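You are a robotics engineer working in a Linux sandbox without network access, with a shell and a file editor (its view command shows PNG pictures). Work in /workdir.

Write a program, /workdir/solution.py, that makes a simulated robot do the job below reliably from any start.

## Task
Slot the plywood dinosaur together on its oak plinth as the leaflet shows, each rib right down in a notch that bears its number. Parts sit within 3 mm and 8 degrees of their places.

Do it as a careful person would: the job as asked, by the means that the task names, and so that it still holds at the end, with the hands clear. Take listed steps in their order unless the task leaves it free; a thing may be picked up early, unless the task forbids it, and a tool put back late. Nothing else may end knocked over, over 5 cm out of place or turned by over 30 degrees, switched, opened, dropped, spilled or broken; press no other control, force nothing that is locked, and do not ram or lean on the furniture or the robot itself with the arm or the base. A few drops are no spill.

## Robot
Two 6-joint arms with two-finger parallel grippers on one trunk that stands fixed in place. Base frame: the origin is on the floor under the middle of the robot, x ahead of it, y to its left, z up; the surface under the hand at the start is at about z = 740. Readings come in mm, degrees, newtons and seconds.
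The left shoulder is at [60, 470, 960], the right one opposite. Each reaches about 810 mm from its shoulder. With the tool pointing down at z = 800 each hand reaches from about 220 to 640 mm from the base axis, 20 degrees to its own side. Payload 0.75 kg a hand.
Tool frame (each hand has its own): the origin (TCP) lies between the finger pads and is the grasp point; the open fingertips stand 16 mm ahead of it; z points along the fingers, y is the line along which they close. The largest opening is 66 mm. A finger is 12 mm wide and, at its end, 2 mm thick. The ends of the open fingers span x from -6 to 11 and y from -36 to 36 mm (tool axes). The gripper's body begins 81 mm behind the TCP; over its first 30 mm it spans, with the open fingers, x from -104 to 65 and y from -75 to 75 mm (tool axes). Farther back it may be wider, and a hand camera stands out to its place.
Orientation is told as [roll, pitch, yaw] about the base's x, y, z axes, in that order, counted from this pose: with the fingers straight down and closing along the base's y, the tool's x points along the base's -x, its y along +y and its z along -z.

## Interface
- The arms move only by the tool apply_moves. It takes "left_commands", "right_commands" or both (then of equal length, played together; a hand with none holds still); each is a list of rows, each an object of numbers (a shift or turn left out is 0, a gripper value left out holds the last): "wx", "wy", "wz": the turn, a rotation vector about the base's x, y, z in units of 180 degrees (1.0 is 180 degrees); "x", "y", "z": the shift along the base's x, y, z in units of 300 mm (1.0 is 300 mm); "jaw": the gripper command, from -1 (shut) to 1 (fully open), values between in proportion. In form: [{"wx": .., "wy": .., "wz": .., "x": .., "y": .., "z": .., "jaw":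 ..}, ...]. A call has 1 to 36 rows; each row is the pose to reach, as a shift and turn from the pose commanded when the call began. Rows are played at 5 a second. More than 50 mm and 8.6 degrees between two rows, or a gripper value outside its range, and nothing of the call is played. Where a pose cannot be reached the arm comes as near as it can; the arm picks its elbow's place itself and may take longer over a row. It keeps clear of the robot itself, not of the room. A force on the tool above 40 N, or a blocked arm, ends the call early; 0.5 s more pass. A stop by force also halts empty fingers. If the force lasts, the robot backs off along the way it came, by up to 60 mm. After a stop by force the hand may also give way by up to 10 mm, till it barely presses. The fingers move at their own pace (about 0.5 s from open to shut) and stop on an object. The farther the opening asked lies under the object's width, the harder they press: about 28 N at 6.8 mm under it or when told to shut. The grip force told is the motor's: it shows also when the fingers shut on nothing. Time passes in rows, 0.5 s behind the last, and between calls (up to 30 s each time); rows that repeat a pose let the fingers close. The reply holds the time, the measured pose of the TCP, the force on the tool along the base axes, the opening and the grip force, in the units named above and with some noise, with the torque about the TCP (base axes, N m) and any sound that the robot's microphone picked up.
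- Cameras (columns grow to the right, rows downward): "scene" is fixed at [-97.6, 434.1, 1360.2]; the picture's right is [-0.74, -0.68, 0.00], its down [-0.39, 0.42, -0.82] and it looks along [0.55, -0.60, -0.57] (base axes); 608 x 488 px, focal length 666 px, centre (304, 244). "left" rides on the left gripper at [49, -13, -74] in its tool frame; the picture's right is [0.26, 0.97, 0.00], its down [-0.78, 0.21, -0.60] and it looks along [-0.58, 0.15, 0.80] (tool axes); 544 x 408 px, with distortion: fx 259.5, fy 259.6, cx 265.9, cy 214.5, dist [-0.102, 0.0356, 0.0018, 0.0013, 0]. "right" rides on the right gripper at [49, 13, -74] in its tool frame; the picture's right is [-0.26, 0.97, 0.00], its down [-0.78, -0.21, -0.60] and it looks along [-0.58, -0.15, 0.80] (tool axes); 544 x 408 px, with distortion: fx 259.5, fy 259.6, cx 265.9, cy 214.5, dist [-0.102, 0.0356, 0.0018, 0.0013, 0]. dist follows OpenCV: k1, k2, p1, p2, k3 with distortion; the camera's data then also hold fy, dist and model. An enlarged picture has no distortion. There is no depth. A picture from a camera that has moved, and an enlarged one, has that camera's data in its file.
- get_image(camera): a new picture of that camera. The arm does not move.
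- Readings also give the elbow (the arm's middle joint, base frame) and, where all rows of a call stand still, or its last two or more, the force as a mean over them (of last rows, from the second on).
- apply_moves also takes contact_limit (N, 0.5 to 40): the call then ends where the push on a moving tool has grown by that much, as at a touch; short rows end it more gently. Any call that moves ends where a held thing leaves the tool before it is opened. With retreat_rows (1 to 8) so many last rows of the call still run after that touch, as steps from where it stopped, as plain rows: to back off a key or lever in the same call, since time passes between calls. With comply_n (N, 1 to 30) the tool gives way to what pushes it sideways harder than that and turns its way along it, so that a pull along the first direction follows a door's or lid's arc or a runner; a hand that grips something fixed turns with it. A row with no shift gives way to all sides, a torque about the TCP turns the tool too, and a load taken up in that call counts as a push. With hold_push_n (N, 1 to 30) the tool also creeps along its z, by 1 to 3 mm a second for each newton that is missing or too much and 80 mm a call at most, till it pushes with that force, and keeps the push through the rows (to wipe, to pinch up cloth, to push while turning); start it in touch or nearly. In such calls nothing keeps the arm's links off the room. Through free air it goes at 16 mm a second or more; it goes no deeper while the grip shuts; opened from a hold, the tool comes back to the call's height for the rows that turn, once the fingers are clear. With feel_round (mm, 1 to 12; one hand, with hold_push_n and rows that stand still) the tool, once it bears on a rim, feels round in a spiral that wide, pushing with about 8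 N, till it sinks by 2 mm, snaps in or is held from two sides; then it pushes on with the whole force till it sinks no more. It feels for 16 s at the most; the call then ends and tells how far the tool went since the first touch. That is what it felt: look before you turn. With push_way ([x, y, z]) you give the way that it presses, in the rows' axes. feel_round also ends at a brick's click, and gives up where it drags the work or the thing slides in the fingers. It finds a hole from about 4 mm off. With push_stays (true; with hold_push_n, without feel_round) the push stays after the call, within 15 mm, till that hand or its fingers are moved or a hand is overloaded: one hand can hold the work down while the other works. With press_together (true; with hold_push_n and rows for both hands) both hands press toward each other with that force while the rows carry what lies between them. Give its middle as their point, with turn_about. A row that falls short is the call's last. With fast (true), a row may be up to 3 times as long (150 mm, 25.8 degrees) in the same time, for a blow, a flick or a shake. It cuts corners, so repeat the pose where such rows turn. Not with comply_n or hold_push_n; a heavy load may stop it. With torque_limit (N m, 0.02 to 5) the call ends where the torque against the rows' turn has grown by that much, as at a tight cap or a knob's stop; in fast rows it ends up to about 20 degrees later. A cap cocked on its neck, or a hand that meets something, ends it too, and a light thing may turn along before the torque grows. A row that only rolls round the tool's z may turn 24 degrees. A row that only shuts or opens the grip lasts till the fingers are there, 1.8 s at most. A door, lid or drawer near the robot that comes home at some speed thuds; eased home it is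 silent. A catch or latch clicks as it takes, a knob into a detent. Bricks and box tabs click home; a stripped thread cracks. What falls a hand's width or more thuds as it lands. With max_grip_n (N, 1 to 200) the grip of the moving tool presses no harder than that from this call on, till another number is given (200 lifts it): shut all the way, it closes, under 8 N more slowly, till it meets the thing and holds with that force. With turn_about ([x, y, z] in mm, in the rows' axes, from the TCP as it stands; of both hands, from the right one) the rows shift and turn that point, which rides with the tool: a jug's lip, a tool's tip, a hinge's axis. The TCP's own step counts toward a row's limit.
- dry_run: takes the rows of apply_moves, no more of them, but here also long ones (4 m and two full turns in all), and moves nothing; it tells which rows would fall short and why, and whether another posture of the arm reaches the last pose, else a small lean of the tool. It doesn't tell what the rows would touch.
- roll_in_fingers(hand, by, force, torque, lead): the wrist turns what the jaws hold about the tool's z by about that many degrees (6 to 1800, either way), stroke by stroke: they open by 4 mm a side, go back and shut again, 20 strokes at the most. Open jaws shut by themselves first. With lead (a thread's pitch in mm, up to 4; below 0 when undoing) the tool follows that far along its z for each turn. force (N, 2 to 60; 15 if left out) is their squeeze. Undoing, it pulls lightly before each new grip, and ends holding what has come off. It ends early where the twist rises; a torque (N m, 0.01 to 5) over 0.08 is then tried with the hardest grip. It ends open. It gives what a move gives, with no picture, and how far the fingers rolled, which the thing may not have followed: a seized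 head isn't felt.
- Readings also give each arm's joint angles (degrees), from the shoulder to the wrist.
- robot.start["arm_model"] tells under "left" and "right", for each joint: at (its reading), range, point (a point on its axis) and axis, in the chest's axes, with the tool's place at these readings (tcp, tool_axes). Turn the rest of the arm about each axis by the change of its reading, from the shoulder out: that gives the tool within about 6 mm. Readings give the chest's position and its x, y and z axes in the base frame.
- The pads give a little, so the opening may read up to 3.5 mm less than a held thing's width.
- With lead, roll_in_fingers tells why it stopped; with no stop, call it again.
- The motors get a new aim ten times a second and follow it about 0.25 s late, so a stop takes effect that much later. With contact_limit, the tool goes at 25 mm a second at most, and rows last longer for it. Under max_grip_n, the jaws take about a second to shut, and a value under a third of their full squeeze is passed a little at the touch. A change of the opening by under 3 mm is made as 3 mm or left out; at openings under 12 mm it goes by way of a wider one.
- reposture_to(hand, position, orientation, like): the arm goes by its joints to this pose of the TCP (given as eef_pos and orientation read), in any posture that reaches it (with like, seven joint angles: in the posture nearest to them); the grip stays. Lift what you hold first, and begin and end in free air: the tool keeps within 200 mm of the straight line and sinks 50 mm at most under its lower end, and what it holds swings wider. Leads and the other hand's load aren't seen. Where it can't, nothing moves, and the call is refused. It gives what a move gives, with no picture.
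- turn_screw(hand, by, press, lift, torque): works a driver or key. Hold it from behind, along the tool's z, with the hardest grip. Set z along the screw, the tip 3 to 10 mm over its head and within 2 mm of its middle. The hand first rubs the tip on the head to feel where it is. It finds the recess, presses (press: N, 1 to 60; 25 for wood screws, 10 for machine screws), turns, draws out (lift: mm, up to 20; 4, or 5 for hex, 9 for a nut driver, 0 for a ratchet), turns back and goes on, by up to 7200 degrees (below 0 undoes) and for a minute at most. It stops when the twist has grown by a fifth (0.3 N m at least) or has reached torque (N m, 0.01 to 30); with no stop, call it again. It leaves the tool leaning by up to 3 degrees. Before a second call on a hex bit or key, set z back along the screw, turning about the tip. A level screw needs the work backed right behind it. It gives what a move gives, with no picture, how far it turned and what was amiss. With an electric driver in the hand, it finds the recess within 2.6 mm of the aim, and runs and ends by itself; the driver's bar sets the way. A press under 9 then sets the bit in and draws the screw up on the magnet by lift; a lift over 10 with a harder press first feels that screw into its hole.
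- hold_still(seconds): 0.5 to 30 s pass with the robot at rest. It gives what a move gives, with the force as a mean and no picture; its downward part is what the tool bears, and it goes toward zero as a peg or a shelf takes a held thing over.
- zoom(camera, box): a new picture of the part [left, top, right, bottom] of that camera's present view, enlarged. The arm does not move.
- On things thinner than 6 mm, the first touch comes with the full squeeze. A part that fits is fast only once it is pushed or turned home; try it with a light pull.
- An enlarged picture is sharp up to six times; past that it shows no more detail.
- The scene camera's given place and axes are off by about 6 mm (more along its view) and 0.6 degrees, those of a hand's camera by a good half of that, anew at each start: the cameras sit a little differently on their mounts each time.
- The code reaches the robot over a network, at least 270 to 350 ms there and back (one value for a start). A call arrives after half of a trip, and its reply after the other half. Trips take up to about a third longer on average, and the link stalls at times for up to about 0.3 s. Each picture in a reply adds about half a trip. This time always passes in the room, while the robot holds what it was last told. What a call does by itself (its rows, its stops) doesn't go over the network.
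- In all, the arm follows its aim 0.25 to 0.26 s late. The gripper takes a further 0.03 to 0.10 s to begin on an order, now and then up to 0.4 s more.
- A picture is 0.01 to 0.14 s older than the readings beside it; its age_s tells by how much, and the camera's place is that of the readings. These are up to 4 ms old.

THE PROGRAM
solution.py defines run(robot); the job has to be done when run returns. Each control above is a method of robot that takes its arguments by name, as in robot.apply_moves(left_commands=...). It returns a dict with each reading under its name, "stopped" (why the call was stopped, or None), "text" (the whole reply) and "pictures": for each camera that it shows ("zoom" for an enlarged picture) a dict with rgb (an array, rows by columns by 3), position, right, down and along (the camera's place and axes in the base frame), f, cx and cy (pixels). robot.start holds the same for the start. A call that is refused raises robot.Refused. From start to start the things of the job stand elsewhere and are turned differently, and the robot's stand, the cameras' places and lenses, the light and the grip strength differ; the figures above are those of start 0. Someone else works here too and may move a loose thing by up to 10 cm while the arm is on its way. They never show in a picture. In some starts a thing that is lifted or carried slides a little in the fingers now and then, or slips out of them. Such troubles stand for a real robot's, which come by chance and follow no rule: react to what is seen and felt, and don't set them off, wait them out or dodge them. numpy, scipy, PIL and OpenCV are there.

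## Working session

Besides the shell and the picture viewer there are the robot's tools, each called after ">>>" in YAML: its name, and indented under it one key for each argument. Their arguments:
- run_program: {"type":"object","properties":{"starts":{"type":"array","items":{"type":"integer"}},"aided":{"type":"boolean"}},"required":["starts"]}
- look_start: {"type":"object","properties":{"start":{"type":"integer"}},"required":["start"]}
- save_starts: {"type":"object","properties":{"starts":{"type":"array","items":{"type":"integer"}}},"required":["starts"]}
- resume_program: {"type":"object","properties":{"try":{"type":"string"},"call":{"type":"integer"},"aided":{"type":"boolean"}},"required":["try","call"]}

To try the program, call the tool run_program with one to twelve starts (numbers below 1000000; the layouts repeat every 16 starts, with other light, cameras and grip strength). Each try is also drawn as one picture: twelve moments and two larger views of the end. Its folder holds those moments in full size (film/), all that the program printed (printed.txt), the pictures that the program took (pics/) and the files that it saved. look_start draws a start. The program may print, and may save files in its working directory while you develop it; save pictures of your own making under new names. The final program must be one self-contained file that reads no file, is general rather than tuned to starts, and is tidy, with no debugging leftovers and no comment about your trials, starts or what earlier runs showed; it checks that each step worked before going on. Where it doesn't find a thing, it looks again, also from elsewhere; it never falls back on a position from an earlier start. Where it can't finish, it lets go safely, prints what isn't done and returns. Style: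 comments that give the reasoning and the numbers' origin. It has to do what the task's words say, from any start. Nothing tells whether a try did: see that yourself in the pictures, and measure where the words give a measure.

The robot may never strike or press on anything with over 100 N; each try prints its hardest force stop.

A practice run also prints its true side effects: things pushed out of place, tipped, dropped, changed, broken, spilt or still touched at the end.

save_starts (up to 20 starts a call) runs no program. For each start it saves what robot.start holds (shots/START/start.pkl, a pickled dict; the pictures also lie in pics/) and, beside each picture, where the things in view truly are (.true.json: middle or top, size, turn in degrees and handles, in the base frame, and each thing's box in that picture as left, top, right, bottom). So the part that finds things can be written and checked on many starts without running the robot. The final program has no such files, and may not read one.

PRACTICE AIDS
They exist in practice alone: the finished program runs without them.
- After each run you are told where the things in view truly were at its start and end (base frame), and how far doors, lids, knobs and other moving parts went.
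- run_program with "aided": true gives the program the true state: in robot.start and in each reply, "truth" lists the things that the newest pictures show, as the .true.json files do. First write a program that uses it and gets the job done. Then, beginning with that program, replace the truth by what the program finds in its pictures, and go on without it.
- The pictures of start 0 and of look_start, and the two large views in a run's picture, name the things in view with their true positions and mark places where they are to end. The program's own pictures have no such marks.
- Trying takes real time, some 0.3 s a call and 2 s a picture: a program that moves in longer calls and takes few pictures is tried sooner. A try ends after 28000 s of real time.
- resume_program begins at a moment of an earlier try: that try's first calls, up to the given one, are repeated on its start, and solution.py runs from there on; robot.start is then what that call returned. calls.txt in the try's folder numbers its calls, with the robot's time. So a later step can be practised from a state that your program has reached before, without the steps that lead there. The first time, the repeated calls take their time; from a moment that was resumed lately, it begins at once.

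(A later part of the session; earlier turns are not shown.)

```bash
cd /workdir; cat src/40_arm.py
```

```text
# ---------------------------------------------------------------- the arms

DOWN = turn(y=180)   # fingers straight down, closing along y, the camera on the side of -x
JOINTS = [0, 1, 3, 4, 5, 6]   # the third of the seven readings is a dummy
HAND = 216.0         # from the wrist's centre to the fingertips
# Upper arm and forearm add up to 606 mm. This much leaves the elbow bent by 22 degrees; nearer to
# straight, making up for sag and friction would ask for poses out of reach.
REACH = 595.0


class Dropped(Trouble):
    """The fingers have lost their part."""


def pointing(yaw=0.0, lean=0.0):
    """The tool turned about the vertical, with its wrist leaning to the camera's side."""
    return turn(z=yaw) @ turn(y=-lean) @ DOWN


def gripper_bodies(hand, gap):
    fingers = [Body(lump, shift(y=way * gap / 2) @ np.diag([1, way, 1, 1]), hand)
               for lump in FINGER for way in (1, -1)]
    return fingers + [Body(lump, np.eye(4), hand) for lump in GRIPPER]


def gripper_at(pose, gap):
    return gripper_bodies(Body(None, pose), gap)


def camera_pose(picture):
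    return frame(picture["position"], [picture[axis] for axis in ("right", "down", "along")])


class Arm:
    """An arm that is told and tells true poses: it makes up for the errors of its readings and for friction."""

    def __init__(self, robot, side):
        self.robot, self.side, self.partner = robot, side, None
        self.way = 1 if side == "left" else -1
        start = robot.start
        model, chest = start["arm_model"][side], frame(start["chest position"], start["chest axes"])
        self.zero, self.limits = np.radians(model["at"])[JOINTS], np.radians(model["range"])[JOINTS]
        self.pivots = place(chest, np.array(model["point"])[JOINTS])
        self.axes = np.array(model["axis"])[JOINTS] @ chest[:3, :3].T
        self.axes /= np.linalg.norm(self.axes, axis=1, keepdims=True)
        self.tool = chest @ frame(model["tcp"], model["tool_axes"])
        # The readings' errors: zeros of the joints, a twist of the base, a twist of the tool.
        self.errors = np.zeros(18)
        # Friction stops each joint short of its aim by its play, on the side toward which it was last
        # dragged. The sag is what the tool misses beyond that.
        self.play, self.dragged, self.sag = np.zeros((3, 6))
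        self.lens = start["pictures"][side]
        self.held, self.mount = None, np.eye(4)
        self.read(start)
        self.aim = self.reading
        self.mount = self.told_mount = inverse(self.reading) @ camera_pose(self.lens)
        self.rebuild()

    def chain(self, angles):
        """The tool's pose as it would be read at these joint angles, and its Jacobian."""
        pose, pivots, axes = np.eye(4), [], []
        for pivot, axis, angle in zip(self.pivots, self.axes, angles - self.zero):
            pivots.append(place(pose, pivot))
            axes.append(pose[:3, :3] @ axis)
            joint = twist([0, 0, 0, *axis * angle])
            joint[:3, 3] = pivot - joint[:3, :3] @ pivot
            pose = pose @ joint
        pose = pose @ self.tool
        return pose, np.hstack([np.cross(axes, pose[:3, 3] - pivots), axes]).T

    def unchain(self, pose, angles):
        """The joint angles near the given ones at which pose would be read, or None."""
        scale = np.repeat([1, 200], 3)   # a turn counts as the way of the wrist, 200 mm behind the TCP
        for _ in range(40):
            reached, slopes = self.chain(angles)
            miss, slopes = step_to(pose, reached) * scale, slopes * scale[:, None]
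            if np.abs(miss).max() < .01:
                return angles
            change = np.linalg.solve(slopes.T @ slopes + 4 * np.eye(6), slopes.T @ miss)
            angles = angles + change / max(1, np.abs(change).max() / .3)
        return None

    def true_pose(self, angles):
        return twist(self.errors[6:12]) @ self.chain(angles + self.errors[:6])[0] @ twist(self.errors[12:])

    def eased(self, pose):
        """The pose, leaned about the fingertips by as little as brings the wrist within reach."""
        tip = place(pose, (0, 0, TIP))
        way = tip - place(twist(self.errors[6:12]), self.pivots[1])
        far = np.linalg.norm(way)
        allowed = np.arccos(np.clip((far ** 2 + HAND ** 2 - REACH ** 2) / (2 * far * HAND), -1, 1))
        axis = np.cross(pose[:3, 2], way / far)
        excess = max(np.arccos(pose[:3, 2] @ way / far) - allowed, 0)
        return shift(*tip) @ twist([0, 0, 0, *axis * excess / np.linalg.norm(axis)]) @ shift(*-tip) @ pose

    def angles_for(self, pose, near=None):
        """Joint readings for a true pose (eased), or None."""
        if near is None:
            # A plain elbow-up posture that faces the pose.
            way = pose[:2, 3] - self.pivots[0, :2]
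            bearing, yaw = np.arctan2(way[1], way[0]), np.arctan2(-pose[0, 1], pose[1, 1])
            near = np.array([bearing, .4, 1.3, 0, 1.2, (bearing - yaw + np.pi) % (2 * np.pi) - np.pi])
        bare = inverse(twist(self.errors[6:12])) @ self.eased(pose) @ inverse(twist(self.errors[12:]))
        angles = self.unchain(bare, near + self.errors[:6])
        if angles is None:
            return None
        angles = angles - self.errors[:6]
        return angles if ((angles > self.limits[:, 0] + .05) & (angles < self.limits[:, 1] - .05)).all() else None

    def reaches(self, pose, ease=.01):
        """Whether the arm gets there, eased by so many degrees at most. A wrist that is bent by
        under 15 degrees does not count: small moves would swing it round."""
        if apart(self.eased(pose), pose)[1] > ease:
            return False
        angles = self.angles_for(pose)
        return angles is not None and angles[4] > np.radians(15)

    def read(self, reply):
        reading = shift(*reply[f"{self.side}_eef_pos"])
        reading[:3, :3] = Rotation.from_euler("xyz", reply[f"{self.side}_orientation"], True).as_matrix()
        self.angles = np.radians(reply[f"{self.side}_joint angles"])[JOINTS]
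        self.gap = reply[f"{self.side}_finger_gap"]
        self.note(reading @ DOWN)

    def note(self, reading):
        """Takes in the tool's pose, which is read more finely than the joints are."""
        fine = self.unchain(reading, self.angles)
        self.reading, self.angles = reading, self.angles if fine is None else fine
        self.rebuild()

    def rebuild(self):
        """Sets up the gripper's bodies anew, so that earlier views keep theirs."""
        self.hand = Body(None, self.true_pose(self.angles))
        self.camera = Body(None, self.mount, self.hand)
        self.bodies = gripper_bodies(self.hand, self.gap)
        if self.held:
            self.held.parent = self.hand

    @property
    def pose(self):
        return self.hand.pose

    def plan(self, goals, pace):
        """Joint angles along straight lines through the goals."""
        path, angles, at = [], self.angles, self.pose
        for goal in goals:
            for pose in line(at, goal, pace, 7):
                angles = self.angles_for(pose, angles)
                if angles is None:
                    raise Trouble(f"the {self.side} arm cannot reach {pose[:3, 3].round()}")
                path.append(angles)
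            at = goal
        return path

    def send(self, aims, gap=None):
        """Plays poses, given as the robot reads them, as rows."""
        poses = [pose for start, end in zip([self.aim, *aims], aims) for pose in line(start, end, 48, 8.4)]
        for first in range(0, len(poses), 36):
            rows = []
            for pose in poses[first:first + 36]:
                six = step_to(pose, self.aim) / np.repeat([300, np.pi], 3)
                rows.append(dict(zip(("x", "y", "z", "wx", "wy", "wz"), map(float, six))))
                if gap is not None:
                    rows[-1]["jaw"] = gap / 33 - 1
            reply = self.robot.apply_moves(**{f"{self.side}_commands": rows})
            self.aim = pose
            self.read(reply)
            self.partner.read(reply)
            if reply["stopped"]:
                self.aim, self.dragged, self.sag = self.reading, np.zeros(6), np.zeros(6)
            if self.held and self.gap < PLY / 2:
                raise Dropped(f"the {self.side} hand has lost the {self.held.name}")
            if reply["stopped"]:
                raise Trouble(f"the {self.side} arm was stopped: {reply['stopped']}")

    def led(self, angles):
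        """The aim that leaves the joints at these angles, but for the sag. The shoulder's
        friction grows with its load, and so with how far out the wrist is."""
        load = np.ones(6)
        load[1] = np.linalg.norm((place(self.chain(angles)[0], (0, 0, TIP - HAND)) - self.pivots[0])[:2]) / 500
        return angles + self.play * load * self.dragged

    def move(self, *goals, pace=40, gap=None, touching=False):
        """Goes through true poses, pace mm a row, and eases off at the end so as not to overshoot. The aim
        of each joint leads by its play, so that joints which turn back start with the others.
        Unless something may be touched, what is left of the way corrects the sag."""
        path = [self.angles, *self.plan(goals, pace)]
        path[-1:] = [path[-2] + share * (path[-1] - path[-2]) for share in (.6, .9, 1)]
        aims = []
        for last, angles in zip(path, path[1:]):
            self.dragged = np.clip(self.dragged + (angles - last) / np.radians(.06), -1, 1)
            for point in ([angles] if aims else [last, angles]):
                aims.append(stepped(self.chain(self.led(point))[0], self.sag))
        self.send(aims, gap)
        if not touching:
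            self.sag = step_to(self.aim, self.chain(self.led(self.angles))[0])

    def step(self, goal):
        """Shifts the aim by the short way to a true pose. While the arm goes on in the same
        direction, friction stays as it is and the tool lands within 0.3 mm."""
        angles = self.plan([goal], np.inf)[-1]
        self.send([stepped(self.aim, step_to(self.chain(angles)[0], self.reading))])

    def find_play(self):
        """Turns all joints forth and back in free air, and sees how far they lag."""
        start, lags = self.angles, []
        for way in (-1, 1, -1):
            angles = start + way * np.radians([1, 2.5, -2.5, 1.5, 1.5, 1.5])
            self.send(line(self.aim, self.chain(angles)[0], 5, 2))
            lags.append(angles - self.angles)
        self.play, self.dragged = np.ones(6), np.ones(6)
        self.play = np.abs(lags[2] - lags[1]) / 2 / (self.led(start) - start)
        self.dragged = np.sign(angles - start)
        self.sag = step_to(self.aim, self.chain(self.led(self.angles))[0])

    def grip(self, gap):
        """Sets the opening; the arm holds still meanwhile."""
        self.send([self.aim] * 3, gap)

    def box_around(self, points):
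        """The part of the camera's picture that shows the points, in the picture's own shape."""
        lens, size = self.lens, np.array(self.lens["rgb"].shape[1::-1], float)
        local = place(inverse(self.camera.pose), points)
        flat = np.clip(local[:, :2] / np.maximum(local[:, 2:], 20), -1.3, 1.3)
        square = (flat ** 2).sum(1, keepdims=True)
        bent = flat * (1 + lens["dist"][0] * square + lens["dist"][1] * square ** 2)
        pixels = np.clip(bent * lens["f"] + (lens["cx"], lens["cy"]), 0, size)
        span = size * np.clip((np.ptp(pixels, axis=0) / size).max() + .08, 1 / 6, 1)
        corner = np.clip((pixels.min(0) + pixels.max(0) - span) / 2, 0, size - span)
        return [*corner, *(corner + span)]

    def looking_at(self, point, height, yaw, lean):
        """The tool's pose, at a height, that has a point amid the picture's half that the fingers leave free."""
        pose = shift(z=height) @ pointing(yaw, lean)
        camera = pose @ self.mount
        sight = camera[:3, :3] @ (0, -.36, .93)
        seen = camera[:3, 3] + sight * (point[2] - camera[2, 3]) / sight[2]
        return shift(*(point - seen)) @ pose
```

```bash
cd /workdir; cat src/50_bench.py
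```

```text
# ---------------------------------------------------------------- finding the things and calibrating the arms

TABLE = 740.0        # about; the survey measures it
CLOSE = 950.0        # the hand's height for close views: 70 mm over the tallest part in a rack
SEEN = .55           # share of its edges that a thing must show to count as found


class Bench:
    """The two arms and what stands on the table. The arms' readings are off by up to some degrees,
    but in a way that fixed errors of joints, base and tool explain to 0.3 mm. The survey finds those
    errors from views of the things that are screwed down, and with them where everything is."""

    def __init__(self, robot):
        self.robot = robot
        self.left, self.right = Arm(robot, "left"), Arm(robot, "right")
        self.left.partner, self.right.partner = self.right, self.left
        self.table = TABLE
        self.things, self.fixtures, self.shots, self.sightings = [], [], [], []

    def view(self, arm, points=None):
        """A picture from a hand's camera, enlarged round the points if any are given."""
        box = [0, 0, *arm.lens["rgb"].shape[1::-1]] if points is None else arm.box_around(points)
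        picture = self.robot.zoom(camera=arm.side, box=[float(edge) for edge in box])["pictures"]["zoom"]
        arm.note(camera_pose(picture) @ inverse(arm.told_mount))
        return View(picture, arm.camera, self.left.bodies + self.right.bodies)

    def on(self, root):
        return [body for body in self.things if body.rides_on(root)]

    def loaded(self, arm, pose):
        """The gripper, and what it holds, as they would be at a pose."""
        hand = Body(None, arm.eased(pose))
        return gripper_bodies(hand, arm.gap) + ([Body(arm.held.solid, arm.held.local, hand)] if arm.held else [])

    def travel(self, arm, goal, gap=None, room=40):
        """Up, across and down, 15 mm over all that is near the way. If the other hand
        is nearer to the way than room, it goes aside first."""
        start, angles = arm.pose, arm.angles_for(goal)
        if angles is None:
            raise Trouble(f"the {arm.side} arm cannot reach {goal[:3, 3].round()}")
        # Halfway, the hand is turned as it is halfway in the joints, so it never winds past their limits.
        half = arm.true_pose((arm.angles + angles) / 2)
        half[:3, 3] = (start[:3, 3] + goal[:3, 3]) / 2
        loads = [corners_of(self.loaded(arm, pose)) for pose in line(start, half, 40, 20) + line(half, goal, 40, 20)]
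        loads.append(corners_of(self.loaded(arm, start)))
        hang = max(load[0, 2] - load[:, 2].min() for load in loads) + TIP
        plan = np.vstack([load[load[:, 2] < load[:, 2].min() + 100, :2] for load in loads])
        tops = [self.table]
        for body in self.things:
            corners = corners_of([body])
            near = ((plan > corners[:, :2].min(0) - 40) & (plan < corners[:, :2].max(0) + 40)).all(1)
            if body is not arm.held and near.any():
                tops.append(corners[:, 2].max())
        way = [shift(z=max(max(tops) + 15 + hang - pose[2, 3], 0)) @ pose for pose in (start, half, goal)] + [goal]
        other = arm.partner
        for first, last in zip([start, *way], way):
            if any(clearance(other.bodies, self.loaded(arm, pose)) < room for pose in line(first, last, 50, 20)):
                self.stand_by(other, room=-np.inf)
                break
        arm.move(*way, gap=gap)

    def stand_by(self, arm, room=40):
        """Takes a hand to its own side, clear of the model and of the other hand."""
        self.travel(arm, shift(330, 300 * arm.way, 1000) @ pointing(-60 * arm.way, 30), room=room)

    def look_at(self, arm, point, height, yaw, lean):
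        """Takes the camera to face a point. Where the arm is too short, the hand leans more
        and turns so that the wrist comes nearer to the shoulder."""
        way = np.subtract(point[:2], arm.pivots[0, :2])
        bearing = np.degrees(np.arctan2(way[1], way[0]))
        for share in np.linspace(0, 1, 9):
            pose = arm.looking_at(np.array(point), height, yaw + share * (bearing - yaw), lean + share * (45 - lean))
            if arm.reaches(pose):
                self.travel(arm, pose)
                return True
        return False

    def find_mount(self, arm):
        """Fits the camera's place on the gripper to the outline of the open fingertips."""
        view, tips = self.view(arm), arm.bodies[:2]
        fit([view], [], tips, {arm.camera: leeway(3, .3)}, search=True)
        if support([view], [], tips)[0] < SEEN:
            arm.rebuild()
            return False
        arm.mount = arm.camera.local
        return True

    def find(self, arm, bodies, materials, turns, looks, slack):
        """Looks from one place after another till it finds the bodies, which ride on the first of them."""
        root = bodies[0]
        scene = [body for body in self.things if body not in bodies] + bodies
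        for look in looks:
            if not self.look_at(arm, *look):
                continue
            view, tried = self.view(arm), []
            for pose in likely_places(view, bodies, materials, turns):
                root.local = pose
                fit([view], scene, bodies, {root: slack}, search=True)
                share, count = support([view], scene, bodies)
                tried.append((share * count / (count + 40), root.local))
            merit, root.local = max(tried, key=lambda entry: entry[0], default=(0, root.local))
            if merit > .4:
                self.things = scene
                return view
        raise Trouble(f"the {root.name} is not to be found")

    def sight(self, arm, view, angles, root, slack=None):
        """Notes where a fixture lies as seen from the camera. With a slack, it is searched for."""
        before, bodies = root.local, self.on(root)
        spread = leeway(10, 3, inverse(root.pose) @ view.camera.parent.pose) if slack is None else slack
        gained = fit([view], self.things, bodies, {root: spread}, search=slack is not None)
        share, count = support([view], self.things, bodies)
        if share * count / (count + 40) > .4:
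            seen = inverse(view.camera.pose) @ root.pose
            # The readings' own scatter, 0.2 mm and 0.05 degrees at the camera, comes on top of the fit's.
            scatter = leeway(.2, .05, inverse(seen))
            doubt = spread @ np.linalg.inv(gained + 1e-3 * np.eye(6)) @ spread.T + scatter @ scatter.T
            self.sightings.append((arm, angles, root, inverse(seen), np.linalg.inv(np.linalg.cholesky(doubt))))
        root.local = before

    def adjust(self):
        """Solves for the arms' errors, the table's height and the fixtures' places from all sightings."""
        arms = (self.left, self.right)
        # Told: the hand is off by some mm and 2 to 6 degrees. The wrist's joints account for most of it.
        likely = np.r_[np.radians([1, 1, 1, 4, 3, 3]), [4] * 3, np.radians([.5] * 3), [4] * 3, np.radians([1] * 3)]

        def misfit(values):
            for arm, errors in zip(arms, values[:36].reshape(2, 18)):
                arm.errors = errors * likely
            for (root, height), (x, y, angle) in zip(self.fixtures, values[37:].reshape(-1, 3)):
                root.local = shift(x, y, TABLE + values[36] + height) @ turn(z=angle)
            return np.concatenate([values[:36], values[36:37] / 3] + [
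                weight @ untwist(back @ inverse(arm.true_pose(angles) @ arm.mount) @ root.pose)
                for arm, angles, root, back, weight in self.sightings])

        start = [arm.errors / likely for arm in arms] + [[0]]
        start += [[*root.pose[:2, 3], heading(root.pose)] for root, _ in self.fixtures]
        values = least_squares(misfit, np.concatenate(start), loss="soft_l1", f_scale=3, ftol=1e-4).x
        misfit(values)
        self.table = TABLE + values[36]
        for arm in arms:
            arm.rebuild()
        for arm, view, angles in self.shots:
            view.camera.parent.local = arm.true_pose(angles)

    def shoot(self, arm, root, view=None):
        """Adds a view of a fixture from where the arm stands to the calibration."""
        view = view or self.view(arm)
        self.shots.append((arm, view, arm.angles))
        self.sight(arm, view, arm.angles, root, leeway(7, 2.5, inverse(root.pose) @ arm.pose))

    def survey_fixture(self, arm, bodies, materials, turns, looks, height):
        view = self.find(arm, bodies, materials, turns, looks, leeway(12, 4))
        self.fixtures.append((bodies[0], height))
        self.shoot(arm, bodies[0], view)
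        self.adjust()
        return bodies[0]

    def circle(self, arm, root, stations):
        """Views of a fixture with the wrist turned and bent in different ways."""
        for yaw, lean in stations:
            if self.look_at(arm, root.pose[:3, 3], CLOSE, yaw, lean):
                self.shoot(arm, root)
        self.adjust()

    def survey(self):
        left, right = self.left, self.right
        self.racks = {}
        for arm, way in ((left, 1), (right, -1)):
            arm.grip(66)
            arm.find_play()
            spots = [(450, 100), (380, 250), (520, -20)] if arm is left else [(450, -540), (380, -380), (520, -650)]
            looks = [((x, y, TABLE), 1060, yaw, 0) for yaw in (-90, -50) for x, y in spots]
            if not any(self.look_at(arm, *look) and self.find_mount(arm) for look in looks):
                raise Trouble(f"the {arm.side} camera does not show its fingertips")
            rack = Body(RACK, shift(z=TABLE + 18), name=f"{arm.side} rack")
            self.racks[arm] = self.survey_fixture(arm, [rack], (STAINED, FACE, CUT), range(-90, 90, 5), looks, 18)
        self.circle(left, self.racks[left], [(-20, 5), (-110, 15), (-90, 45), (-70, 0)])
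        self.stand_by(left)
        self.circle(right, self.racks[right], [(-90, 30), (10, -15), (60, 20), (90, -10)])

        stand = Body(STAND, shift(z=TABLE + 6), name="backbone's stand")
        self.backbone = Body(BACKBONE, np.eye(4), stand, "backbone")
        uprights = [Body(UPRIGHT, shift(x) @ turn(z=90), stand) for x in (-LEG_PITCH, LEG_PITCH)]
        middle = (self.racks[left].pose[:3, 3] + self.racks[right].pose[:3, 3]) / 2
        looks = [(middle + (x, y, 0), 1060, 0, 5) for x in (80, -50) for y in (0, -120, 120)]
        self.stand = self.survey_fixture(right, [stand, self.backbone, *uprights], (STAINED, FACE, CUT),
                                         range(0, 360, 5), looks, 6)
        self.circle(right, stand, [(-25, 10), (25, 35), (70, 15)])
        self.circle(right, self.racks[left], [(90, 35)])
        self.stand_by(right)
        self.circle(left, stand, [(-65, 40)])

        self.parts = self.name_parts()
        # With the parts known and the views in place, every view tells more, and of every fixture.
        self.sightings = []
        for (arm, view, angles), (root, _) in itertools.product(self.shots, self.fixtures):
            if support([view], self.things, self.on(root))[1] > 150:
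                self.sight(arm, view, angles, root)
        self.adjust()

    def name_parts(self):
        """Tells the parts in the racks by their outlines; the kit has two of each."""
        kinds = [*SHAPES] * 2
        parts = [Body(None, shift(x, 0, -SUNK) @ turn(z=90), rack) for rack in self.racks.values() for x in RACK_SLOTS]
        views = {rack: [view for who, view, _ in self.shots if who is arm][:5] for arm, rack in self.racks.items()}
        # The first round knows nothing of what hides what; the second takes that from the first.
        for _ in range(2):
            shares = np.zeros((len(parts), len(SHAPES)))
            for row, part in zip(shares, parts):
                others = [part.parent] + [other for other in parts
                                          if other.solid and other.parent is part.parent and other is not part]
                for column, shape in enumerate(SHAPES.values()):
                    trial = Body(shape, part.local, part.parent)
                    row[column] = support(views[part.parent], others + [trial], [trial])[0]
            for part, column in zip(parts, linear_sum_assignment(-np.tile(shares, 2))[1]):
                part.name, part.solid = kinds[column], SHAPES[kinds[column]]
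        self.things += parts
        return parts
```

```bash
cd /workdir; cat src/60_job.py; cat dev/spy.py dev/t5.py dev/t6.py
```

```text
# ---------------------------------------------------------------- grips and seats

FLIP = turn(z=180)   # all parts but the backbone look the same when turned round
AJAR = 13.0          # the opening round a part: 3.5 mm a side, and slim enough between ribs 22 mm apart
STANDOFF = 45.0      # the fingers come in, and draw back, by this much along their own length


def size_of(part):
    return int(part.name[-1])


def grips_at(x, z, leans):
    """Poses of the tool in a part's frame, from both sides, with the fingers' ends at x, z."""
    return [side @ shift(x, 0, z) @ pointing(0, lean) @ inverse(PAD) for lean in leans for side in (np.eye(4), FLIP)]


def seating_grips(part):
    """Grips from above that keep the fingers off the joint, best first. More lean gives more reach."""
    if part.name == "backbone":
        return grips_at(0, 50, (0, 20, 40))
    if part.name == "leg frame":
        return grips_at(0, 77, (0, 15, 30, 45))
    if part.name == "spike":
        return grips_at(-14, 33, (35, 50, 20))
    return grips_at(0, part.solid.box[1, 1] - 18, (20, 35, 5, 50))


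def passing_grips(part):
    """Grips from the side that leave the top free for the other hand."""
    if part.name == "backbone":
        return grips_at(-55, 45, (60,))
    if part.name == "leg frame":
        return grips_at(-22, 77, (75, 60))
    if part.name == "spike":
        return grips_at(-14, 33, (60, 70))
    return grips_at(-5.8 - 2.75 * size_of(part), 16 + 5 * size_of(part), (60, 70))


class Seat(Body):
    """Where a part belongs. The mouths are the points of the part that enter first; they
    can touch nothing while the part is higher than clear."""

    def __init__(self, name, local, parent, mouths, clear):
        super().__init__(None, local, parent, name)
        self.mouths, self.clear, self.part = np.array(mouths, float), clear, None


def seats_on(plinth, backbone):
    """The leaflet's steps 2 to 6. The ribs go in from the ends toward the middle, so that
    the fingers never have a taller rib beside them."""
    seats = [Seat("leg frame", shift(x, 0, -SUNK) @ turn(z=90), plinth, [(-29, 0, 0), (29, 0, 0)], SUNK + 2)
             for x in (-LEG_PITCH, LEG_PITCH)]
    # The floors of the legs' notches are 88 mm over their feet, the roofs of the backbone's at 34 mm.
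    seats.append(Seat("backbone", shift(z=88 - 34 - SUNK), plinth, [(-LEG_PITCH, 0, 24), (LEG_PITCH, 0, 24)], 26))
    for notch in (*range(7), *range(13, 6, -1), 14, 15):
        size = min(notch + 1, 14 - notch)
        name, roof = (f"rib {size}", 18 + 6 * size) if notch < 14 else ("spike", 22)
        seats.append(Seat(name, shift(NOTCHES[notch], 0, FLOORS[notch] - roof) @ turn(z=90), backbone,
                          [(0, 0, roof - 10)], 26))
    return seats


# ---------------------------------------------------------------- the job

class Job(Bench):
    """Picks the parts, passes them from hand to hand where needed, and slots them in."""

    def prepare(self):
        self.survey()
        self.plinth = Body(PLINTH, shift(z=self.table + 22), name="plinth")
        self.seats = seats_on(self.plinth, self.backbone)
        self.find_plinth(self.right)

    def find_plinth(self, arm):
        """Finds the plinth with all that stands on it. Its x axis runs toward the tail."""
        plinth = self.plinth
        bodies = [plinth] + [body for body in self.on(plinth) if body is not plinth]
        plinth.local = shift(z=self.table + 22)
        looks = [(self.stand.pose[:3, 3] + (x, y, 0), 1060, 0, 0) for x in (-130, -220) for y in (0, -120, 120)]
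        tail = round(heading(self.stand.pose))
        self.find(arm, bodies, (OAK,), range(tail - 90, tail + 90, 5), looks, leeway(12, 4))
        plinth.local = shift(*plinth.pose[:2, 3], self.table + 22) @ turn(z=heading(plinth.pose))

    def room_for(self, arm, poses, part, gap=AJAR):
        """How far the gripper would stay from the table and from all things but the part."""
        others = [body for body in self.things if body is not part]
        grippers = [gripper_at(arm.eased(pose), gap) for pose in poses]
        return min(min(clearance(lumps, others), corners_of(lumps)[:, 2].min() - self.table) for lumps in grippers)

    def way_round(self, arm, part, grip, seat):
        """Which way round the arm can seat a part held in this grip, or None. It has to reach the seat
        with the camera on the robot's side, and the fingers have to fit in beside what is there."""
        for flip in [np.eye(4)] if part is self.backbone else [np.eye(4), FLIP]:
            pose = seat.pose @ flip @ grip
            if ((part is self.backbone or pose[0, 0] < 0) and arm.reaches(pose)
                    and arm.reaches(shift(z=seat.clear + 12) @ pose)
                    and self.room_for(arm, [pose, shift(z=15) @ pose], part) > 0):
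                return flip
        return None

    def grips_for(self, arm, part, seat):
        """The grips in which this arm should take the part: for seating it, or else for passing it on."""
        grips = seating_grips(part)
        fitting = {who: [rank for rank, grip in enumerate(grips) if self.way_round(who, part, grip, seat) is not None]
                   for who in (self.right, self.left)}
        # The right arm does the seating unless the left gets by with a much better grip.
        best = {who: min(ranks, default=np.inf) // 4 for who, ranks in fitting.items() if ranks}
        if not best:
            raise Trouble(f"neither arm can seat the {part.name}")
        return [grips[rank] for rank in fitting[arm] if min(best, key=best.get) is arm] + passing_grips(part)

    def take(self, arm, part, grip, gap, slack):
        """From the standoff: looks at the part, goes in along the fingers and grips it."""
        view = self.view(arm, corners_of([part]))
        fit([view], self.things, [part], {part: slack}, search=True)
        if support([view], self.things, [part])[0] < SEEN:
            raise Trouble(f"the {part.name} is not where it was")
        goal = part.pose @ grip
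        arm.move(goal @ shift(z=-25), pace=12, gap=gap)
        arm.move(goal, pace=10, touching=True)
        miss = untwist(inverse(arm.eased(goal)) @ arm.pose)
        print("   take miss", miss[:3], np.degrees(miss[3:]))  #DEV
        if np.linalg.norm(miss[:3]) > 5:
            raise Trouble(f"the fingers do not get round the {part.name}")
        arm.grip(0)
        if not PLY - 2 < arm.gap < PLY + 2:
            raise Trouble(f"the fingers closed to {arm.gap} mm on the {part.name}")

    def hold(self, arm, part):
        """Books the part as held. The pads set it square and in the middle between them."""
        part.hang_on(arm.hand)
        pad = inverse(part.local) @ PAD
        axis = np.cross(pad[:3, 1], (0, np.sign(pad[1, 1]), 0))
        square = shift(pad[0, 3], 0, pad[2, 3]) @ twist([0, 0, 0, *axis]) @ shift(*-pad[:3, 3]) @ pad
        part.local, arm.held = PAD @ inverse(square), part

    def pick(self, arm, part, seat):
        for grip in self.grips_for(arm, part, seat):
            pose = part.pose @ grip
            lifts = [shift(z=height) @ pose for height in (0, 12, 25, 40)]
            if (arm.reaches(pose, ease=5) and arm.reaches(pose @ shift(z=-STANDOFF), ease=8)
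                    and self.room_for(arm, lifts, part) > .5):
                break
        else:
            raise Trouble(f"there is no room to grip the {part.name}")
        self.travel(arm, pose @ shift(z=-STANDOFF), AJAR)
        self.take(arm, part, grip, AJAR, leeway((2.5, 1.2, .8), (1.5, .5, .5)))
        self.hold(arm, part)
        arm.move(shift(z=20) @ arm.pose, pace=7, touching=True)

    def meeting(self, giver, grips):
        """The giver's pose and the taker's grip for a handover beside the left rack, with 5 mm between
        the grippers. The least turn of the giver's hand comes first."""
        part, taker = giver.held, giver.partner
        middle = shift(*-part.solid.corners.mean(0))
        x, y = self.racks[self.left].pose[:2, 3] + (-70, -120)
        stances = [turn(z=yaw) @ turn(y=pitch) @ middle for yaw in range(0, 360, 30) for pitch in (0, -25, 25)]
        stances.sort(key=lambda stance: apart(stance @ inverse(part.local), giver.pose)[1])
        for grip in grips:
            giving = gripper_at(inverse(part.local), 20)
            if min(clearance(gripper_at(grip @ shift(z=-back), 20), giving) for back in (0, 20, STANDOFF)) < 5:
                continue
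            for height, stance in itertools.product((950, 1000), stances):
                mine, other = (shift(x, y, height) @ stance @ hand for hand in (inverse(part.local), grip))
                if (all(arm.reaches(pose @ shift(z=-back)) for arm, pose in ((giver, mine), (taker, other))
                        for back in (0, STANDOFF))
                        and min(self.room_for(giver, [mine], part), self.room_for(taker, [other], part)) > 25):
                    return mine, grip
        raise Trouble(f"there is no way to pass the {part.name} on")

    def hand_over(self, giver, seat):
        part, taker = giver.held, giver.partner
        pose, grip = self.meeting(giver, self.grips_for(taker, part, seat))
        self.travel(giver, pose)
        standoff = part.pose @ grip @ shift(z=-STANDOFF)
        self.travel(taker, standoff @ shift(z=-50), 20, room=10)
        taker.move(standoff, pace=25)
        self.take(taker, part, grip, 20, leeway((2, 1.5, 2), (1, 3, 1), inverse(part.local) @ PAD @ part.local))
        giver.held = None
        self.hold(taker, part)
        giver.grip(20)
        giver.move(giver.pose @ shift(z=-30), giver.pose @ shift(z=-100), pace=20, touching=True)

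    def face(self, arm, part):
        """Takes the arm's camera to face a part that the other hand holds, as near and as squarely as it can."""
        middle = corners_of([part]).mean(0)
        normal = part.pose[:3, 1] * np.sign(part.pose[:3, 1] @ (middle - arm.pivots[0]))
        yaw = np.degrees(np.arctan2(normal[1], normal[0]))
        stations = itertools.product((60, 75, 90, 110, 130), (0, 20, -20, 40, -40, 60, -60))
        for height, aslant in sorted(stations, key=lambda station: station[0] + abs(station[1])):
            pose = arm.looking_at(middle, middle[2] + height, yaw + aslant, 60)
            lumps = gripper_at(pose, 66)
            if (arm.reaches(pose) and self.room_for(arm, [pose], None, 66) > 30
                    and clearance(lumps, arm.partner.bodies) > 45):
                return self.travel(arm, pose, 66, room=10)
        raise Trouble(f"the {arm.side} camera cannot face the {part.name}")

    def inspect(self, arm, own):
        """Measures how the part lies in the fingers: edge-on in the hand's own view, face-on in the other's."""
        part, other = arm.held, arm.partner
        self.face(other, part)
        view = self.view(other, np.vstack([corners_of([part]), place(arm.pose, [(0, 0, -5)])]))
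        pad = inverse(part.local) @ PAD
        fit([view], self.things, [part], {part: leeway((3, .5, 3), (.3, 3, .3), pad)}, search=True)
        fit([view, own], self.things, [part, *arm.bodies[:2]],
            {part: leeway((2, .3, 2), (.7, 2, .7), pad), other.hand: leeway(1, .15)})
        if support([view], self.things, [part])[0] < SEEN:
            raise Trouble(f"the {part.name} does not lie in the fingers as it should")

    def check_model(self, view, seat):
        """Fits the plinth, and the slack of the joints on it, to a view."""
        free = {self.plinth: leeway((2, 2, 1), (.2, .2, .6))}
        for other in self.seats[:3]:
            if other.part:
                free[other.part] = leeway((.6, .3, .2), (.6, .2, .3))
        bodies = self.on(self.plinth)
        fit([view], self.things, bodies, free)
        return support([view], self.things, bodies)[0] > SEEN

    def lower(self, arm, seat, target):
        """Lines the part up over its seat and lowers it in short steps; the soft arm falls behind where
        the part meets something. Returns how high it stuck."""
        part = arm.held

        def mouths():
            print("    at", (place(inverse(target) @ part.pose, seat.mouths) - seat.mouths).ravel(), np.degrees(untwist(inverse(target) @ part.pose)[3:]), SPY.last[arm.side + "_force"])  #DEV
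            return place(inverse(target) @ part.pose, seat.mouths) - seat.mouths

        arm.move(shift(z=seat.clear + 12) @ target @ inverse(part.local), pace=6)
        for height in seat.clear + np.arange(9, -1, -3):
            arm.step(shift(*target[:3, :3] @ ((0, 0, height) - mouths().mean(0))) @ arm.pose)
        reached = mouths()[:, 2].max()
        for height in np.linspace(reached, -4, 6)[1:]:
            arm.step(shift(z=-(seat.clear + 4) / 5) @ arm.pose)
            reached = mouths()[:, 2].max()
            if reached > height + 2.5:
                break
        return reached

    def insert(self, arm, seat):
        part = arm.held
        flip = self.way_round(arm, part, inverse(part.local), seat)
        pose = seat.pose @ flip @ inverse(part.local)
        spot = place(seat.pose, seat.mouths.mean(0))
        height = corners_of(self.on(self.plinth))[:, 2].max() + part.solid.box[1, 1] + 25
        self.travel(arm, arm.looking_at(spot, max(height, 930), heading(pose @ inverse(DOWN)), 0))
        own = self.view(arm)
        if not self.check_model(own, seat):
            raise Trouble("the plinth has moved")
        self.inspect(arm, own)
        self.travel(arm, shift(z=seat.clear + 22) @ seat.pose @ flip @ inverse(part.local))
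        around = place(seat.pose, [(x, y, seat.mouths[0, 2]) for x, y in oblong(50, 50)])
        own = self.view(arm, np.vstack([corners_of([part]), around]))
        fit([own], self.things, [part], {part: leeway((.5, .3, .5), .4, inverse(part.local) @ PAD)})
        if not self.check_model(own, seat):
            raise Trouble("the plinth has moved")
        stuck = self.lower(arm, seat, seat.pose @ flip)
        if stuck > 2:
            raise Trouble(f"the {part.name} sticks {stuck:.0f} mm over its seat")
        arm.held, seat.part = None, part
        part.parent, part.local = seat.parent, seat.local @ flip
        arm.grip(AJAR)
        arm.move(arm.pose @ shift(z=-STANDOFF), pace=12, touching=True)
        view = self.view(arm, np.vstack([corners_of([part]), around]))
        self.check_model(view, seat)
        fit([view], self.things, [part], {part: leeway(1, 1.5, shift(*seat.mouths.mean(0)))})

    def fill(self, seat):
        if seat.name == "backbone":
            arm, part = self.right, self.backbone
        else:
            choice = [(arm, part) for arm, rack in self.racks.items() for part in self.parts
                      if part.name == seat.name and part.parent is rack]
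            arm, part = min(choice, key=lambda pair: apart(pair[1].pose, seat.pose)[0])
        self.pick(arm, part, seat)
        if self.way_round(arm, part, inverse(part.local), seat) is None:
            self.hand_over(arm, seat)
            arm = arm.partner
        self.insert(arm, seat)



# ================= DEV ONLY =================
import pickle as _pk, time as _tm, os as _os, sys as _sys, traceback as _tb
np.set_printoptions(precision=2,suppress=True,linewidth=200)
class Spy:
    def __init__(s,robot,n=0):
        s.r=robot; s.start=robot.start; s.Refused=robot.Refused; s.n=n; s.t=robot.start.get('t',0); s.last=robot.start
    def __getattr__(s,k):
        if k.startswith('__'): raise AttributeError(k)
        f=getattr(s.r,k)
        def g(**kw):
            r=f(**kw); s.n+=1; s.t=r.get('t',s.t)
            if 't' in r and 'left_force' in r: s.last=r
            if r.get('stopped'): print('   !! stopped:',r['stopped'])
            if 'sound' in r['text'] or 'heard' in r['text']: print('   !! ',[l for l in r['text'].split('\n') if 'sound' in l or 'heard' in l])
            return r
        return g
    def __getstate__(s): return dict(n=s.n)
    def __setstate__(s,d): s.__dict__.update(d)
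SPY=None; DRAW=True; _k=[0]
def overlay(view,scene,bodies,k=2):
    im=cv2.resize(np.uint8(view.rgb),None,fx=k,fy=k,interpolation=cv2.INTER_CUBIC)
    for e in visible_edges([view],scene,bodies,.06):
        ok=e.matches(1)[1][:,0]>.15
        for u,c,o in zip((e.pixels+.5)*k-.5,e.clear,ok):
            cv2.circle(im,(int(u[0]*16),int(u[1]*16)),9*k,((0,255,0) if o else (255,0,0)) if c else (0,160,255),-1,cv2.LINE_AA,4)
    return im
def snap(name,view,scene,bodies,k=1):
    cv2.imwrite('o%03d_%s.jpg'%(SPY.n if SPY else 0,name.replace(' ','')),overlay(view,scene,bodies,k)[...,::-1],[cv2.IMWRITE_JPEG_QUALITY,92])
_fit=fit
def fit(views,scene,bodies,free,search=False):
    t=_tm.time(); b0={b:b.local for b in free}; g=_fit(views,scene,bodies,free,search); _k[0]+=1
    s='  fit%d@%d%s'%(_k[0],SPY.n if SPY else 0,' S' if search else '')
    for b in free:
        d=untwist(inverse(b0[b])@b.local); s+=' | %s d=%s %s'%(b.name,d[:3].round(1),np.degrees(d[3:]).round(1))
    s+=' sup '+' '.join('%.2f/%d'%support([v],scene,bodies) for v in views)
    print(s,'%.1fs'%(_tm.time()-t))
    if DRAW:
        for i,v in enumerate(views): snap('f%d_%d_%s'%(_k[0],i,list(free)[0].name),v,scene,bodies)
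    return g
def _named():
    d={k:v for k,v in globals().items() if isinstance(v,(Board,Lump)) or (isinstance(v,type) and v.__module__==Board.__module__)}
    d.update({'S'+k:v for k,v in SHAPES.items()}); d.update({'F%d'%i:v for i,v in enumerate(FINGER)}); d.update({'G%d'%i:v for i,v in enumerate(GRIPPER)}); d['SPY']=SPY
    return d
def save(obj,name):
    ids={id(v):k for k,v in _named().items() if v is not None}
    class P(_pk.Pickler):
        def persistent_id(s,o): return ids.get(id(o))
        def reducer_override(s,o):
            if isinstance(o,View):
                st=dict(vars(o)); st['rgb']=np.uint8(st['rgb']); return (object.__new__,(View,),st)
            if type(o).__module__==Board.__module__ and not isinstance(o,(type,BaseException)): return (object.__new__,(type(o),),vars(o))
            return NotImplemented
    with open(name,'wb') as f: P(f).dump((SPY.n if SPY else 0,obj))
def load(name):
    d=_named()
    class U(_pk.Unpickler):
        def persistent_load(s,k): return d.get(k)
    n,obj=U(open(name,'rb')).load()
    if SPY: SPY.n=n
    import gc
    for o in gc.get_objects():
        if isinstance(o,View): o.rgb=np.float32(o.rgb)
    return obj
def show_pose(M): return '%s %s'%(M[:3,3].round(1),np.degrees(untwist(M)[3:]).round(1))
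def run(robot):
    global SPY
    SPY=robot=Spy(robot); t=_tm.time()
    b=Job(robot); b.prepare()
    print('survey',robot.n,'calls',robot.t,'s; real',_tm.time()-t)
    for arm in(b.left,b.right): print(arm.side,'play',np.degrees(arm.play))
    print([p.name for p in b.parts],show_pose(b.plinth.pose))
    b.stand_by(b.right)
    save(b,'s0.pkl'); print('saved at',robot.n)
    for k,seat in enumerate(b.seats[:4]):
        print('=== seat',k,seat.name); b.fill(seat); save(b,'s%d.pkl'%(k+1)); print('saved',k+1,'at',robot.n,'t',robot.t,'real',_tm.time()-t)
_send=Arm.send
def send(self,aims,gap=None):
    q0=self.angles; _send(self,aims,gap)
    if len(aims)<9:
        print('      q aims',*[np.degrees(self.unchain(a,q0)-q0)[:3] for a in aims],'got',np.degrees(self.angles-q0))
Arm.send=send
def run(robot):
    global SPY,DRAW
    SPY=robot=Spy(robot); t=_tm.time()
    b=load('/workdir/runs/012_start0/s0.pkl'); L,R=b.left,b.right
    for a in (L,R): a.read(robot.start)
    np.set_printoptions(formatter={'float':lambda v:'%5.2f'%v})
    try: b.fill(b.seats[0])
    except Trouble as e: print(e)
    print('.'*2500)
```

```bash
cd /workdir; head -c 5000 runs/015_start0/printed.txt; tail -30 runs/015_start0/calls.txt | cut -c1-160; ls runs/015_start0 runs/015_start0/pics | head -80
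```

```text
  fit1@6 S |  d=[ 0.3 -0.6 -2.1] [-0.1  0.   0. ] sup 1.00/154 0.1s
  fit2@8 S | left rack d=[-6.8 -1.   1.4] [-0.6  0.   0.6] sup 0.55/752 0.1s
  fit3@8 S | left rack d=[-36.8  -0.2   2.7] [-1.  -1.   0.8] sup 0.46/759 0.1s
  fit4@8 S | left rack d=[23.3 -1.1  1.8] [-0.6 -0.2  0.6] sup 0.48/737 0.1s
  fit5@8 S | left rack d=[0.  0.  0.1] [-0. -0.  0.] sup 0.55/752 0.1s
  fit6@14 S |  d=[-2.   2.4 -0.1] [-0.1 -0.1  0.2] sup 0.99/154 0.1s
  fit7@16 S | right rack d=[ 2.5 -0.1  0.4] [0.9 0.2 0.3] sup 0.48/764 0.2s
  fit8@16 S | right rack d=[-27.5   0.1   0.3] [0.8 0.2 0.3] sup 0.39/765 0.2s
  fit9@16 S | right rack d=[ 4.2 -0.2  2.3] [1.2 1.  0.2] sup 0.34/763 0.2s
  fit10@16 S | right rack d=[-0. -0.  0.] [ 0. -0. -0.] sup 0.49/764 0.2s
  fit11@18 S | left rack d=[-0.6 -0.9 -0. ] [-0.3  0.2 -0.1] sup 0.51/714 0.1s
  fit12@20 S | left rack d=[-0.3  2.7 -1.3] [0.2 0.1 0. ] sup 0.60/956 0.2s
  fit13@22 S | left rack d=[-0.3  3.3 -4.1] [0.6 0.4 0. ] sup 0.55/942 0.2s
  fit14@24 S | left rack d=[-0.9 -0.1 -0.4] [-0.   0.1 -0.1] sup 0.52/723 0.1s
  fit15@27 S | right rack d=[-1.2 -1.3 -1.3] [ 0.2  0.4 -0.1] sup 0.58/957 0.1s
  fit16@29 S | right rack d=[ 0.1 -2.  -0.1] [ 0.3  0.2 -0.1] sup 0.59/723 0.1s
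  fit17@31 S | right rack d=[ 1.3 -2.1  0.2] [ 0.2 -0.4 -0.4] sup 0.53/885 0.2s
  fit18@33 S | right rack d=[ 0.3 -1.8 -0.5] [ 0.2 -0.  -0.1] sup 0.57/800 0.2s
  fit19@35 S | backbone's stand d=[ 0.5 -9.3 -0.6] [ 0.1  0.1 -0.2] sup 0.95/660 0.3s
  fit20@35 S | backbone's stand d=[ 2.4  9.5 -0.4] [-0.1  0.  -0.2] sup 0.82/666 0.3s
  fit21@35 S | backbone's stand d=[ 5.3 -2.8 -2.3] [-1.5 -1.3  0.5] sup 0.20/269 0.1s
  fit22@35 S | backbone's stand d=[ 0. -0.  0.] [-0.  0.  0.] sup 0.94/659 0.3s
  fit23@37 S | backbone's stand d=[ 0.5  0.1 -0.2] [0.1 0.3 0.1] sup 0.85/431 0.2s
  fit24@39 S | backbone's stand d=[-0.1 -0.3  0.3] [ 0.1  0.  -0.1] sup 0.80/657 0.3s
  fit25@41 S | backbone's stand d=[ 0.3 -0.5  0.6] [ 0.3  0.1 -0.1] sup 0.84/481 0.3s
  fit26@43 S | left rack d=[10.4 -6.2  1.5] [ 0.  -0.2 -0.5] sup 0.59/952 0.2s
  fit27@46 S | backbone's stand d=[ 2.1 -0.  -0.2] [-0.1 -0.   0.2] sup 0.68/564 0.2s
  fit28@46 | left rack d=[-0.  -0.1  0.2] [-0.   0.1  0.1] sup 0.89/1020 0.4s
  fit29@46 | right rack d=[-0.7  1.   2.5] [ 0.1  0.1 -0. ] sup 0.83/840 0.4s
  fit30@46 | backbone's stand d=[ 2.6  1.  -1.9] [0.2 0.1 0.1] sup 0.75/435 0.2s
  fit31@46 | right rack d=[-0.3  0.2 -0.1] [ 0.1 -0.1  0.1] sup 0.82/969 0.4s
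  fit32@46 | left rack d=[-0.   0.1  0.3] [-0.  -0.1  0. ] sup 0.86/821 0.4s
  fit33@46 | left rack d=[ 0.   0.2 -0.1] [-0.   0.1 -0.1] sup 0.80/1126 0.4s
  fit34@46 | right rack d=[-0.7 -1.2  0.9] [-0.  0.  0.] sup 0.78/439 0.4s
  fit35@46 | backbone's stand d=[ 0.2 -0.5  0.4] [-0.3 -0.1  0. ] sup 0.64/290 0.2s
  fit36@46 | left rack d=[-0.1 -0.3 -0.2] [ 0. -0.  0.] sup 0.77/1194 0.4s
  fit37@46 | right rack d=[-0.7  0.8  1.9] [-0.1 -0.  -0.1] sup 0.86/340 0.4s
  fit38@46 | backbone's stand d=[ 0.3 -0.1  0.8] [-0.1 -0.2  0. ] sup 0.53/161 0.2s
  fit39@46 | left rack d=[-0.1 -0.1  0.1] [-0. -0.  0.] sup 0.85/938 0.4s
  fit40@46 | right rack d=[-0.4 -3.1  0.5] [ 0.1 -0.   0.2] sup 0.88/489 0.3s
  fit41@46 | backbone's stand d=[ 1.2  0.3 -0.6] [-0.2  0.3  0.2] sup 0.73/405 0.2s
  fit42@46 | right rack d=[-0.   0.1  0.1] [ 0.  -0.1  0.1] sup 0.85/1219 0.4s
  fit43@46 | right rack d=[ 0.1 -0.3 -0. ] [ 0.2 -0.   0.1] sup 0.87/1032 0.4s
  fit44@46 | left rack d=[0.7 0.6 3.7] [ 0.2 -0.2 -0. ] sup 0.65/286 0.3s
  fit45@46 | right rack d=[-0.   0.1  0.1] [ 0.4 -0.1 -0. ] sup 0.85/918 0.4s
  fit46@46 | backbone's stand d=[ 0.1 -0.6  2.6] [ 0.   0.  -0.1] sup 0.76/393 0.2s
  fit47@46 | right rack d=[ 0.  -0.1 -0.2] [ 0.1 -0.1 -0. ] sup 0.85/1058 0.4s
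  fit48@46 | backbone's stand d=[-0.8  0.5  0.1] [-0.1 -0.1 -0. ] sup 0.77/443 0.2s
  fit49@46 | left rack d=[-0.3 -0.1  1.2] [ 0.1 -0.1 -0. ] sup 0.81/474 0.2s
  fit50@46 | right rack d=[-0.2 -0.8 -0.2] [-0.1 -0.1  0.2] sup 0.87/938 0.3s
  fit51@46 | backbone's stand d=[-0.2  0.4 -0.8] [0.1 0.  0. ] sup 0.94/662 0.3s
  fit52@46 | right rack d=[ 0.  -1.1 -0.2] [ 0.1 -0.   0.1] sup 0.93/273 0.2s
  fit53@46 | backbone's stand d=[ 0.1  0.5 -0.7] [0.1 0.2 0.1] sup 0.85/431 0.2s
  fit54@46 | left rack d=[0.3 0.5 0.3] [-0.1 -0.2 -0.2] sup 0.79/539 0.2s
  fit55@46 | right rack d=[ 0.2 -1.2 -0.6] [-0.  -0.1  0. ] sup 0.93/169 0.1s
  fit56@46 | backbone's stand d=[-0.2  0.2 -0.3] [-0.  -0.  -0.1] sup 0.80/657 0.3s
  fit57@46 | left rack d=[0.2 0.9 0.9] [ 0.2 -0.1 -0. ] sup 0.76/412 0.3s
  fit58@46 | backbone's stand d=[-0.  0.  0.] [ 0.1 -0.1 -0.1] sup 0.85/480 0.2s
  fit59@46 | left rack d=[-0.1 -0.6  0.5] [-0.   0.   0.1] sup 0.78/1205 0.4s
  fit60@46 | right rack d=[-0.3  0.1  0.6] [ 0.1 -0.   0.2] sup 0.87/479 0.2s
  fit61@46 | backbone's stand d=[ 0.3  0.4 -0.4] [-0.1  0.1  0.1] sup 0.68/558 0.2s
  fit62@48 S | plinth d=[-0.6  1.4 -0.2] [-0.2  0.  -0.3] sup 0.84/434 0.1s
  fit63@48 S | plinth d=[-60.4   2.4  -0.1] [-0.1  0.1 -0.2] sup 0.83/433 0.2s
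  fit64@48 S | plinth d=[40 93.0 s apply_moves
41 93.4 s zoom
42 97.5 s apply_moves
43 97.8 s zoom
44 103.2 s apply_moves
45 106.7 s apply_moves
46 107.1 s zoom
47 141.3 s apply_moves
48 141.7 s zoom
49 147.3 s apply_moves
50 151.9 s apply_moves
51 152.2 s zoom
52 154.4 s apply_moves
53 156.4 s apply_moves
54 158.1 s apply_moves
55 160.2 s apply_moves
56 167.0 s apply_moves
57 167.3 s zoom
58 170.9 s apply_moves
59 171.2 s zoom
60 175.3 s apply_moves
61 179.5 s apply_moves
62 179.8 s zoom
63 182.2 s apply_moves
64 183.3 s apply_moves
65 184.4 s apply_moves
66 185.4 s apply_moves
67 186.5 s apply_moves
68 187.6 s apply_moves
69 188.8 s apply_moves
runs/015_start0:
calls.txt
film
film.png
o006_f1_0_.jpg
o008_f2_0_leftrack.jpg
o008_f3_0_leftrack.jpg
o008_f4_0_leftrack.jpg
o008_f5_0_leftrack.jpg
o014_f6_0_.jpg
o016_f10_0_rightrack.jpg
o016_f7_0_rightrack.jpg
o016_f8_0_rightrack.jpg
o016_f9_0_rightrack.jpg
o018_f11_0_leftrack.jpg
o020_f12_0_leftrack.jpg
o022_f13_0_leftrack.jpg
o024_f14_0_leftrack.jpg
o027_f15_0_rightrack.jpg
o029_f16_0_rightrack.jpg
o031_f17_0_rightrack.jpg
o033_f18_0_rightrack.jpg
o035_f19_0_backbone'sstand.jpg
o035_f20_0_backbone'sstand.jpg
o035_f21_0_backbone'sstand.jpg
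o035_f22_0_backbone'sstand.jpg
o037_f23_0_backbone'sstand.jpg
o039_f24_0_backbone'sstand.jpg
o041_f25_0_backbone'sstand.jpg
o043_f26_0_leftrack.jpg
o046_f27_0_backbone'sstand.jpg
o046_f28_0_leftrack.jpg
o046_f29_0_rightrack.jpg
o046_f30_0_backbone'sstand.jpg
o046_f31_0_rightrack.jpg
o046_f32_0_leftrack.jpg
o046_f33_0_leftrack.jpg
o046_f34_0_rightrack.jpg
o046_f35_0_backbone'sstand.jpg
o046_f36_0_leftrack.jpg
o046_f37_0_rightrack.jpg
o046_f38_0_backbone'sstand.jpg
o046_f39_0_leftrack.jpg
o046_f40_0_rightrack.jpg
o046_f41_0_backbone'sstand.jpg
o046_f42_0_rightrack.jpg
o046_f43_0_rightrack.jpg
o046_f44_0_leftrack.jpg
o046_f45_0_rightrack.jpg
o046_f46_0_backbone'sstand.jpg
o046_f47_0_rightrack.jpg
o046_f48_0_backbone'sstand.jpg
o046_f49_0_leftrack.jpg
o046_f50_0_rightrack.jpg
o046_f51_0_backbone'sstand.jpg
o046_f52_0_rightrack.jpg
o046_f53_0_backbone'sstand.jpg
o046_f54_0_leftrack.jpg
o046_f55_0_rightrack.jpg
o046_f56_0_backbone'sstand.jpg
o046_f57_0_leftrack.jpg
o046_f58_0_backbone'sstand.jpg
o046_f59_0_leftrack.jpg
o046_f60_0_rightrack.jpg
o046_f61_0_backbone'sstand.jpg
o048_f62_0_plinth.jpg
o048_f63_0_plinth.jpg
o048_f64_0_plinth.jpg
o051_f65_0_legframe.jpg
o057_f66_0_plinth.jpg
o059_f67_0_legframe.jpg
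o059_f68_0_legframe.jpg
o059_f68_1_legframe.jpg
o062_f69_0_legframe.jpg
o062_f70_0_plinth.jpg
pics
printed.txt
s0.pkl
solution.py
```

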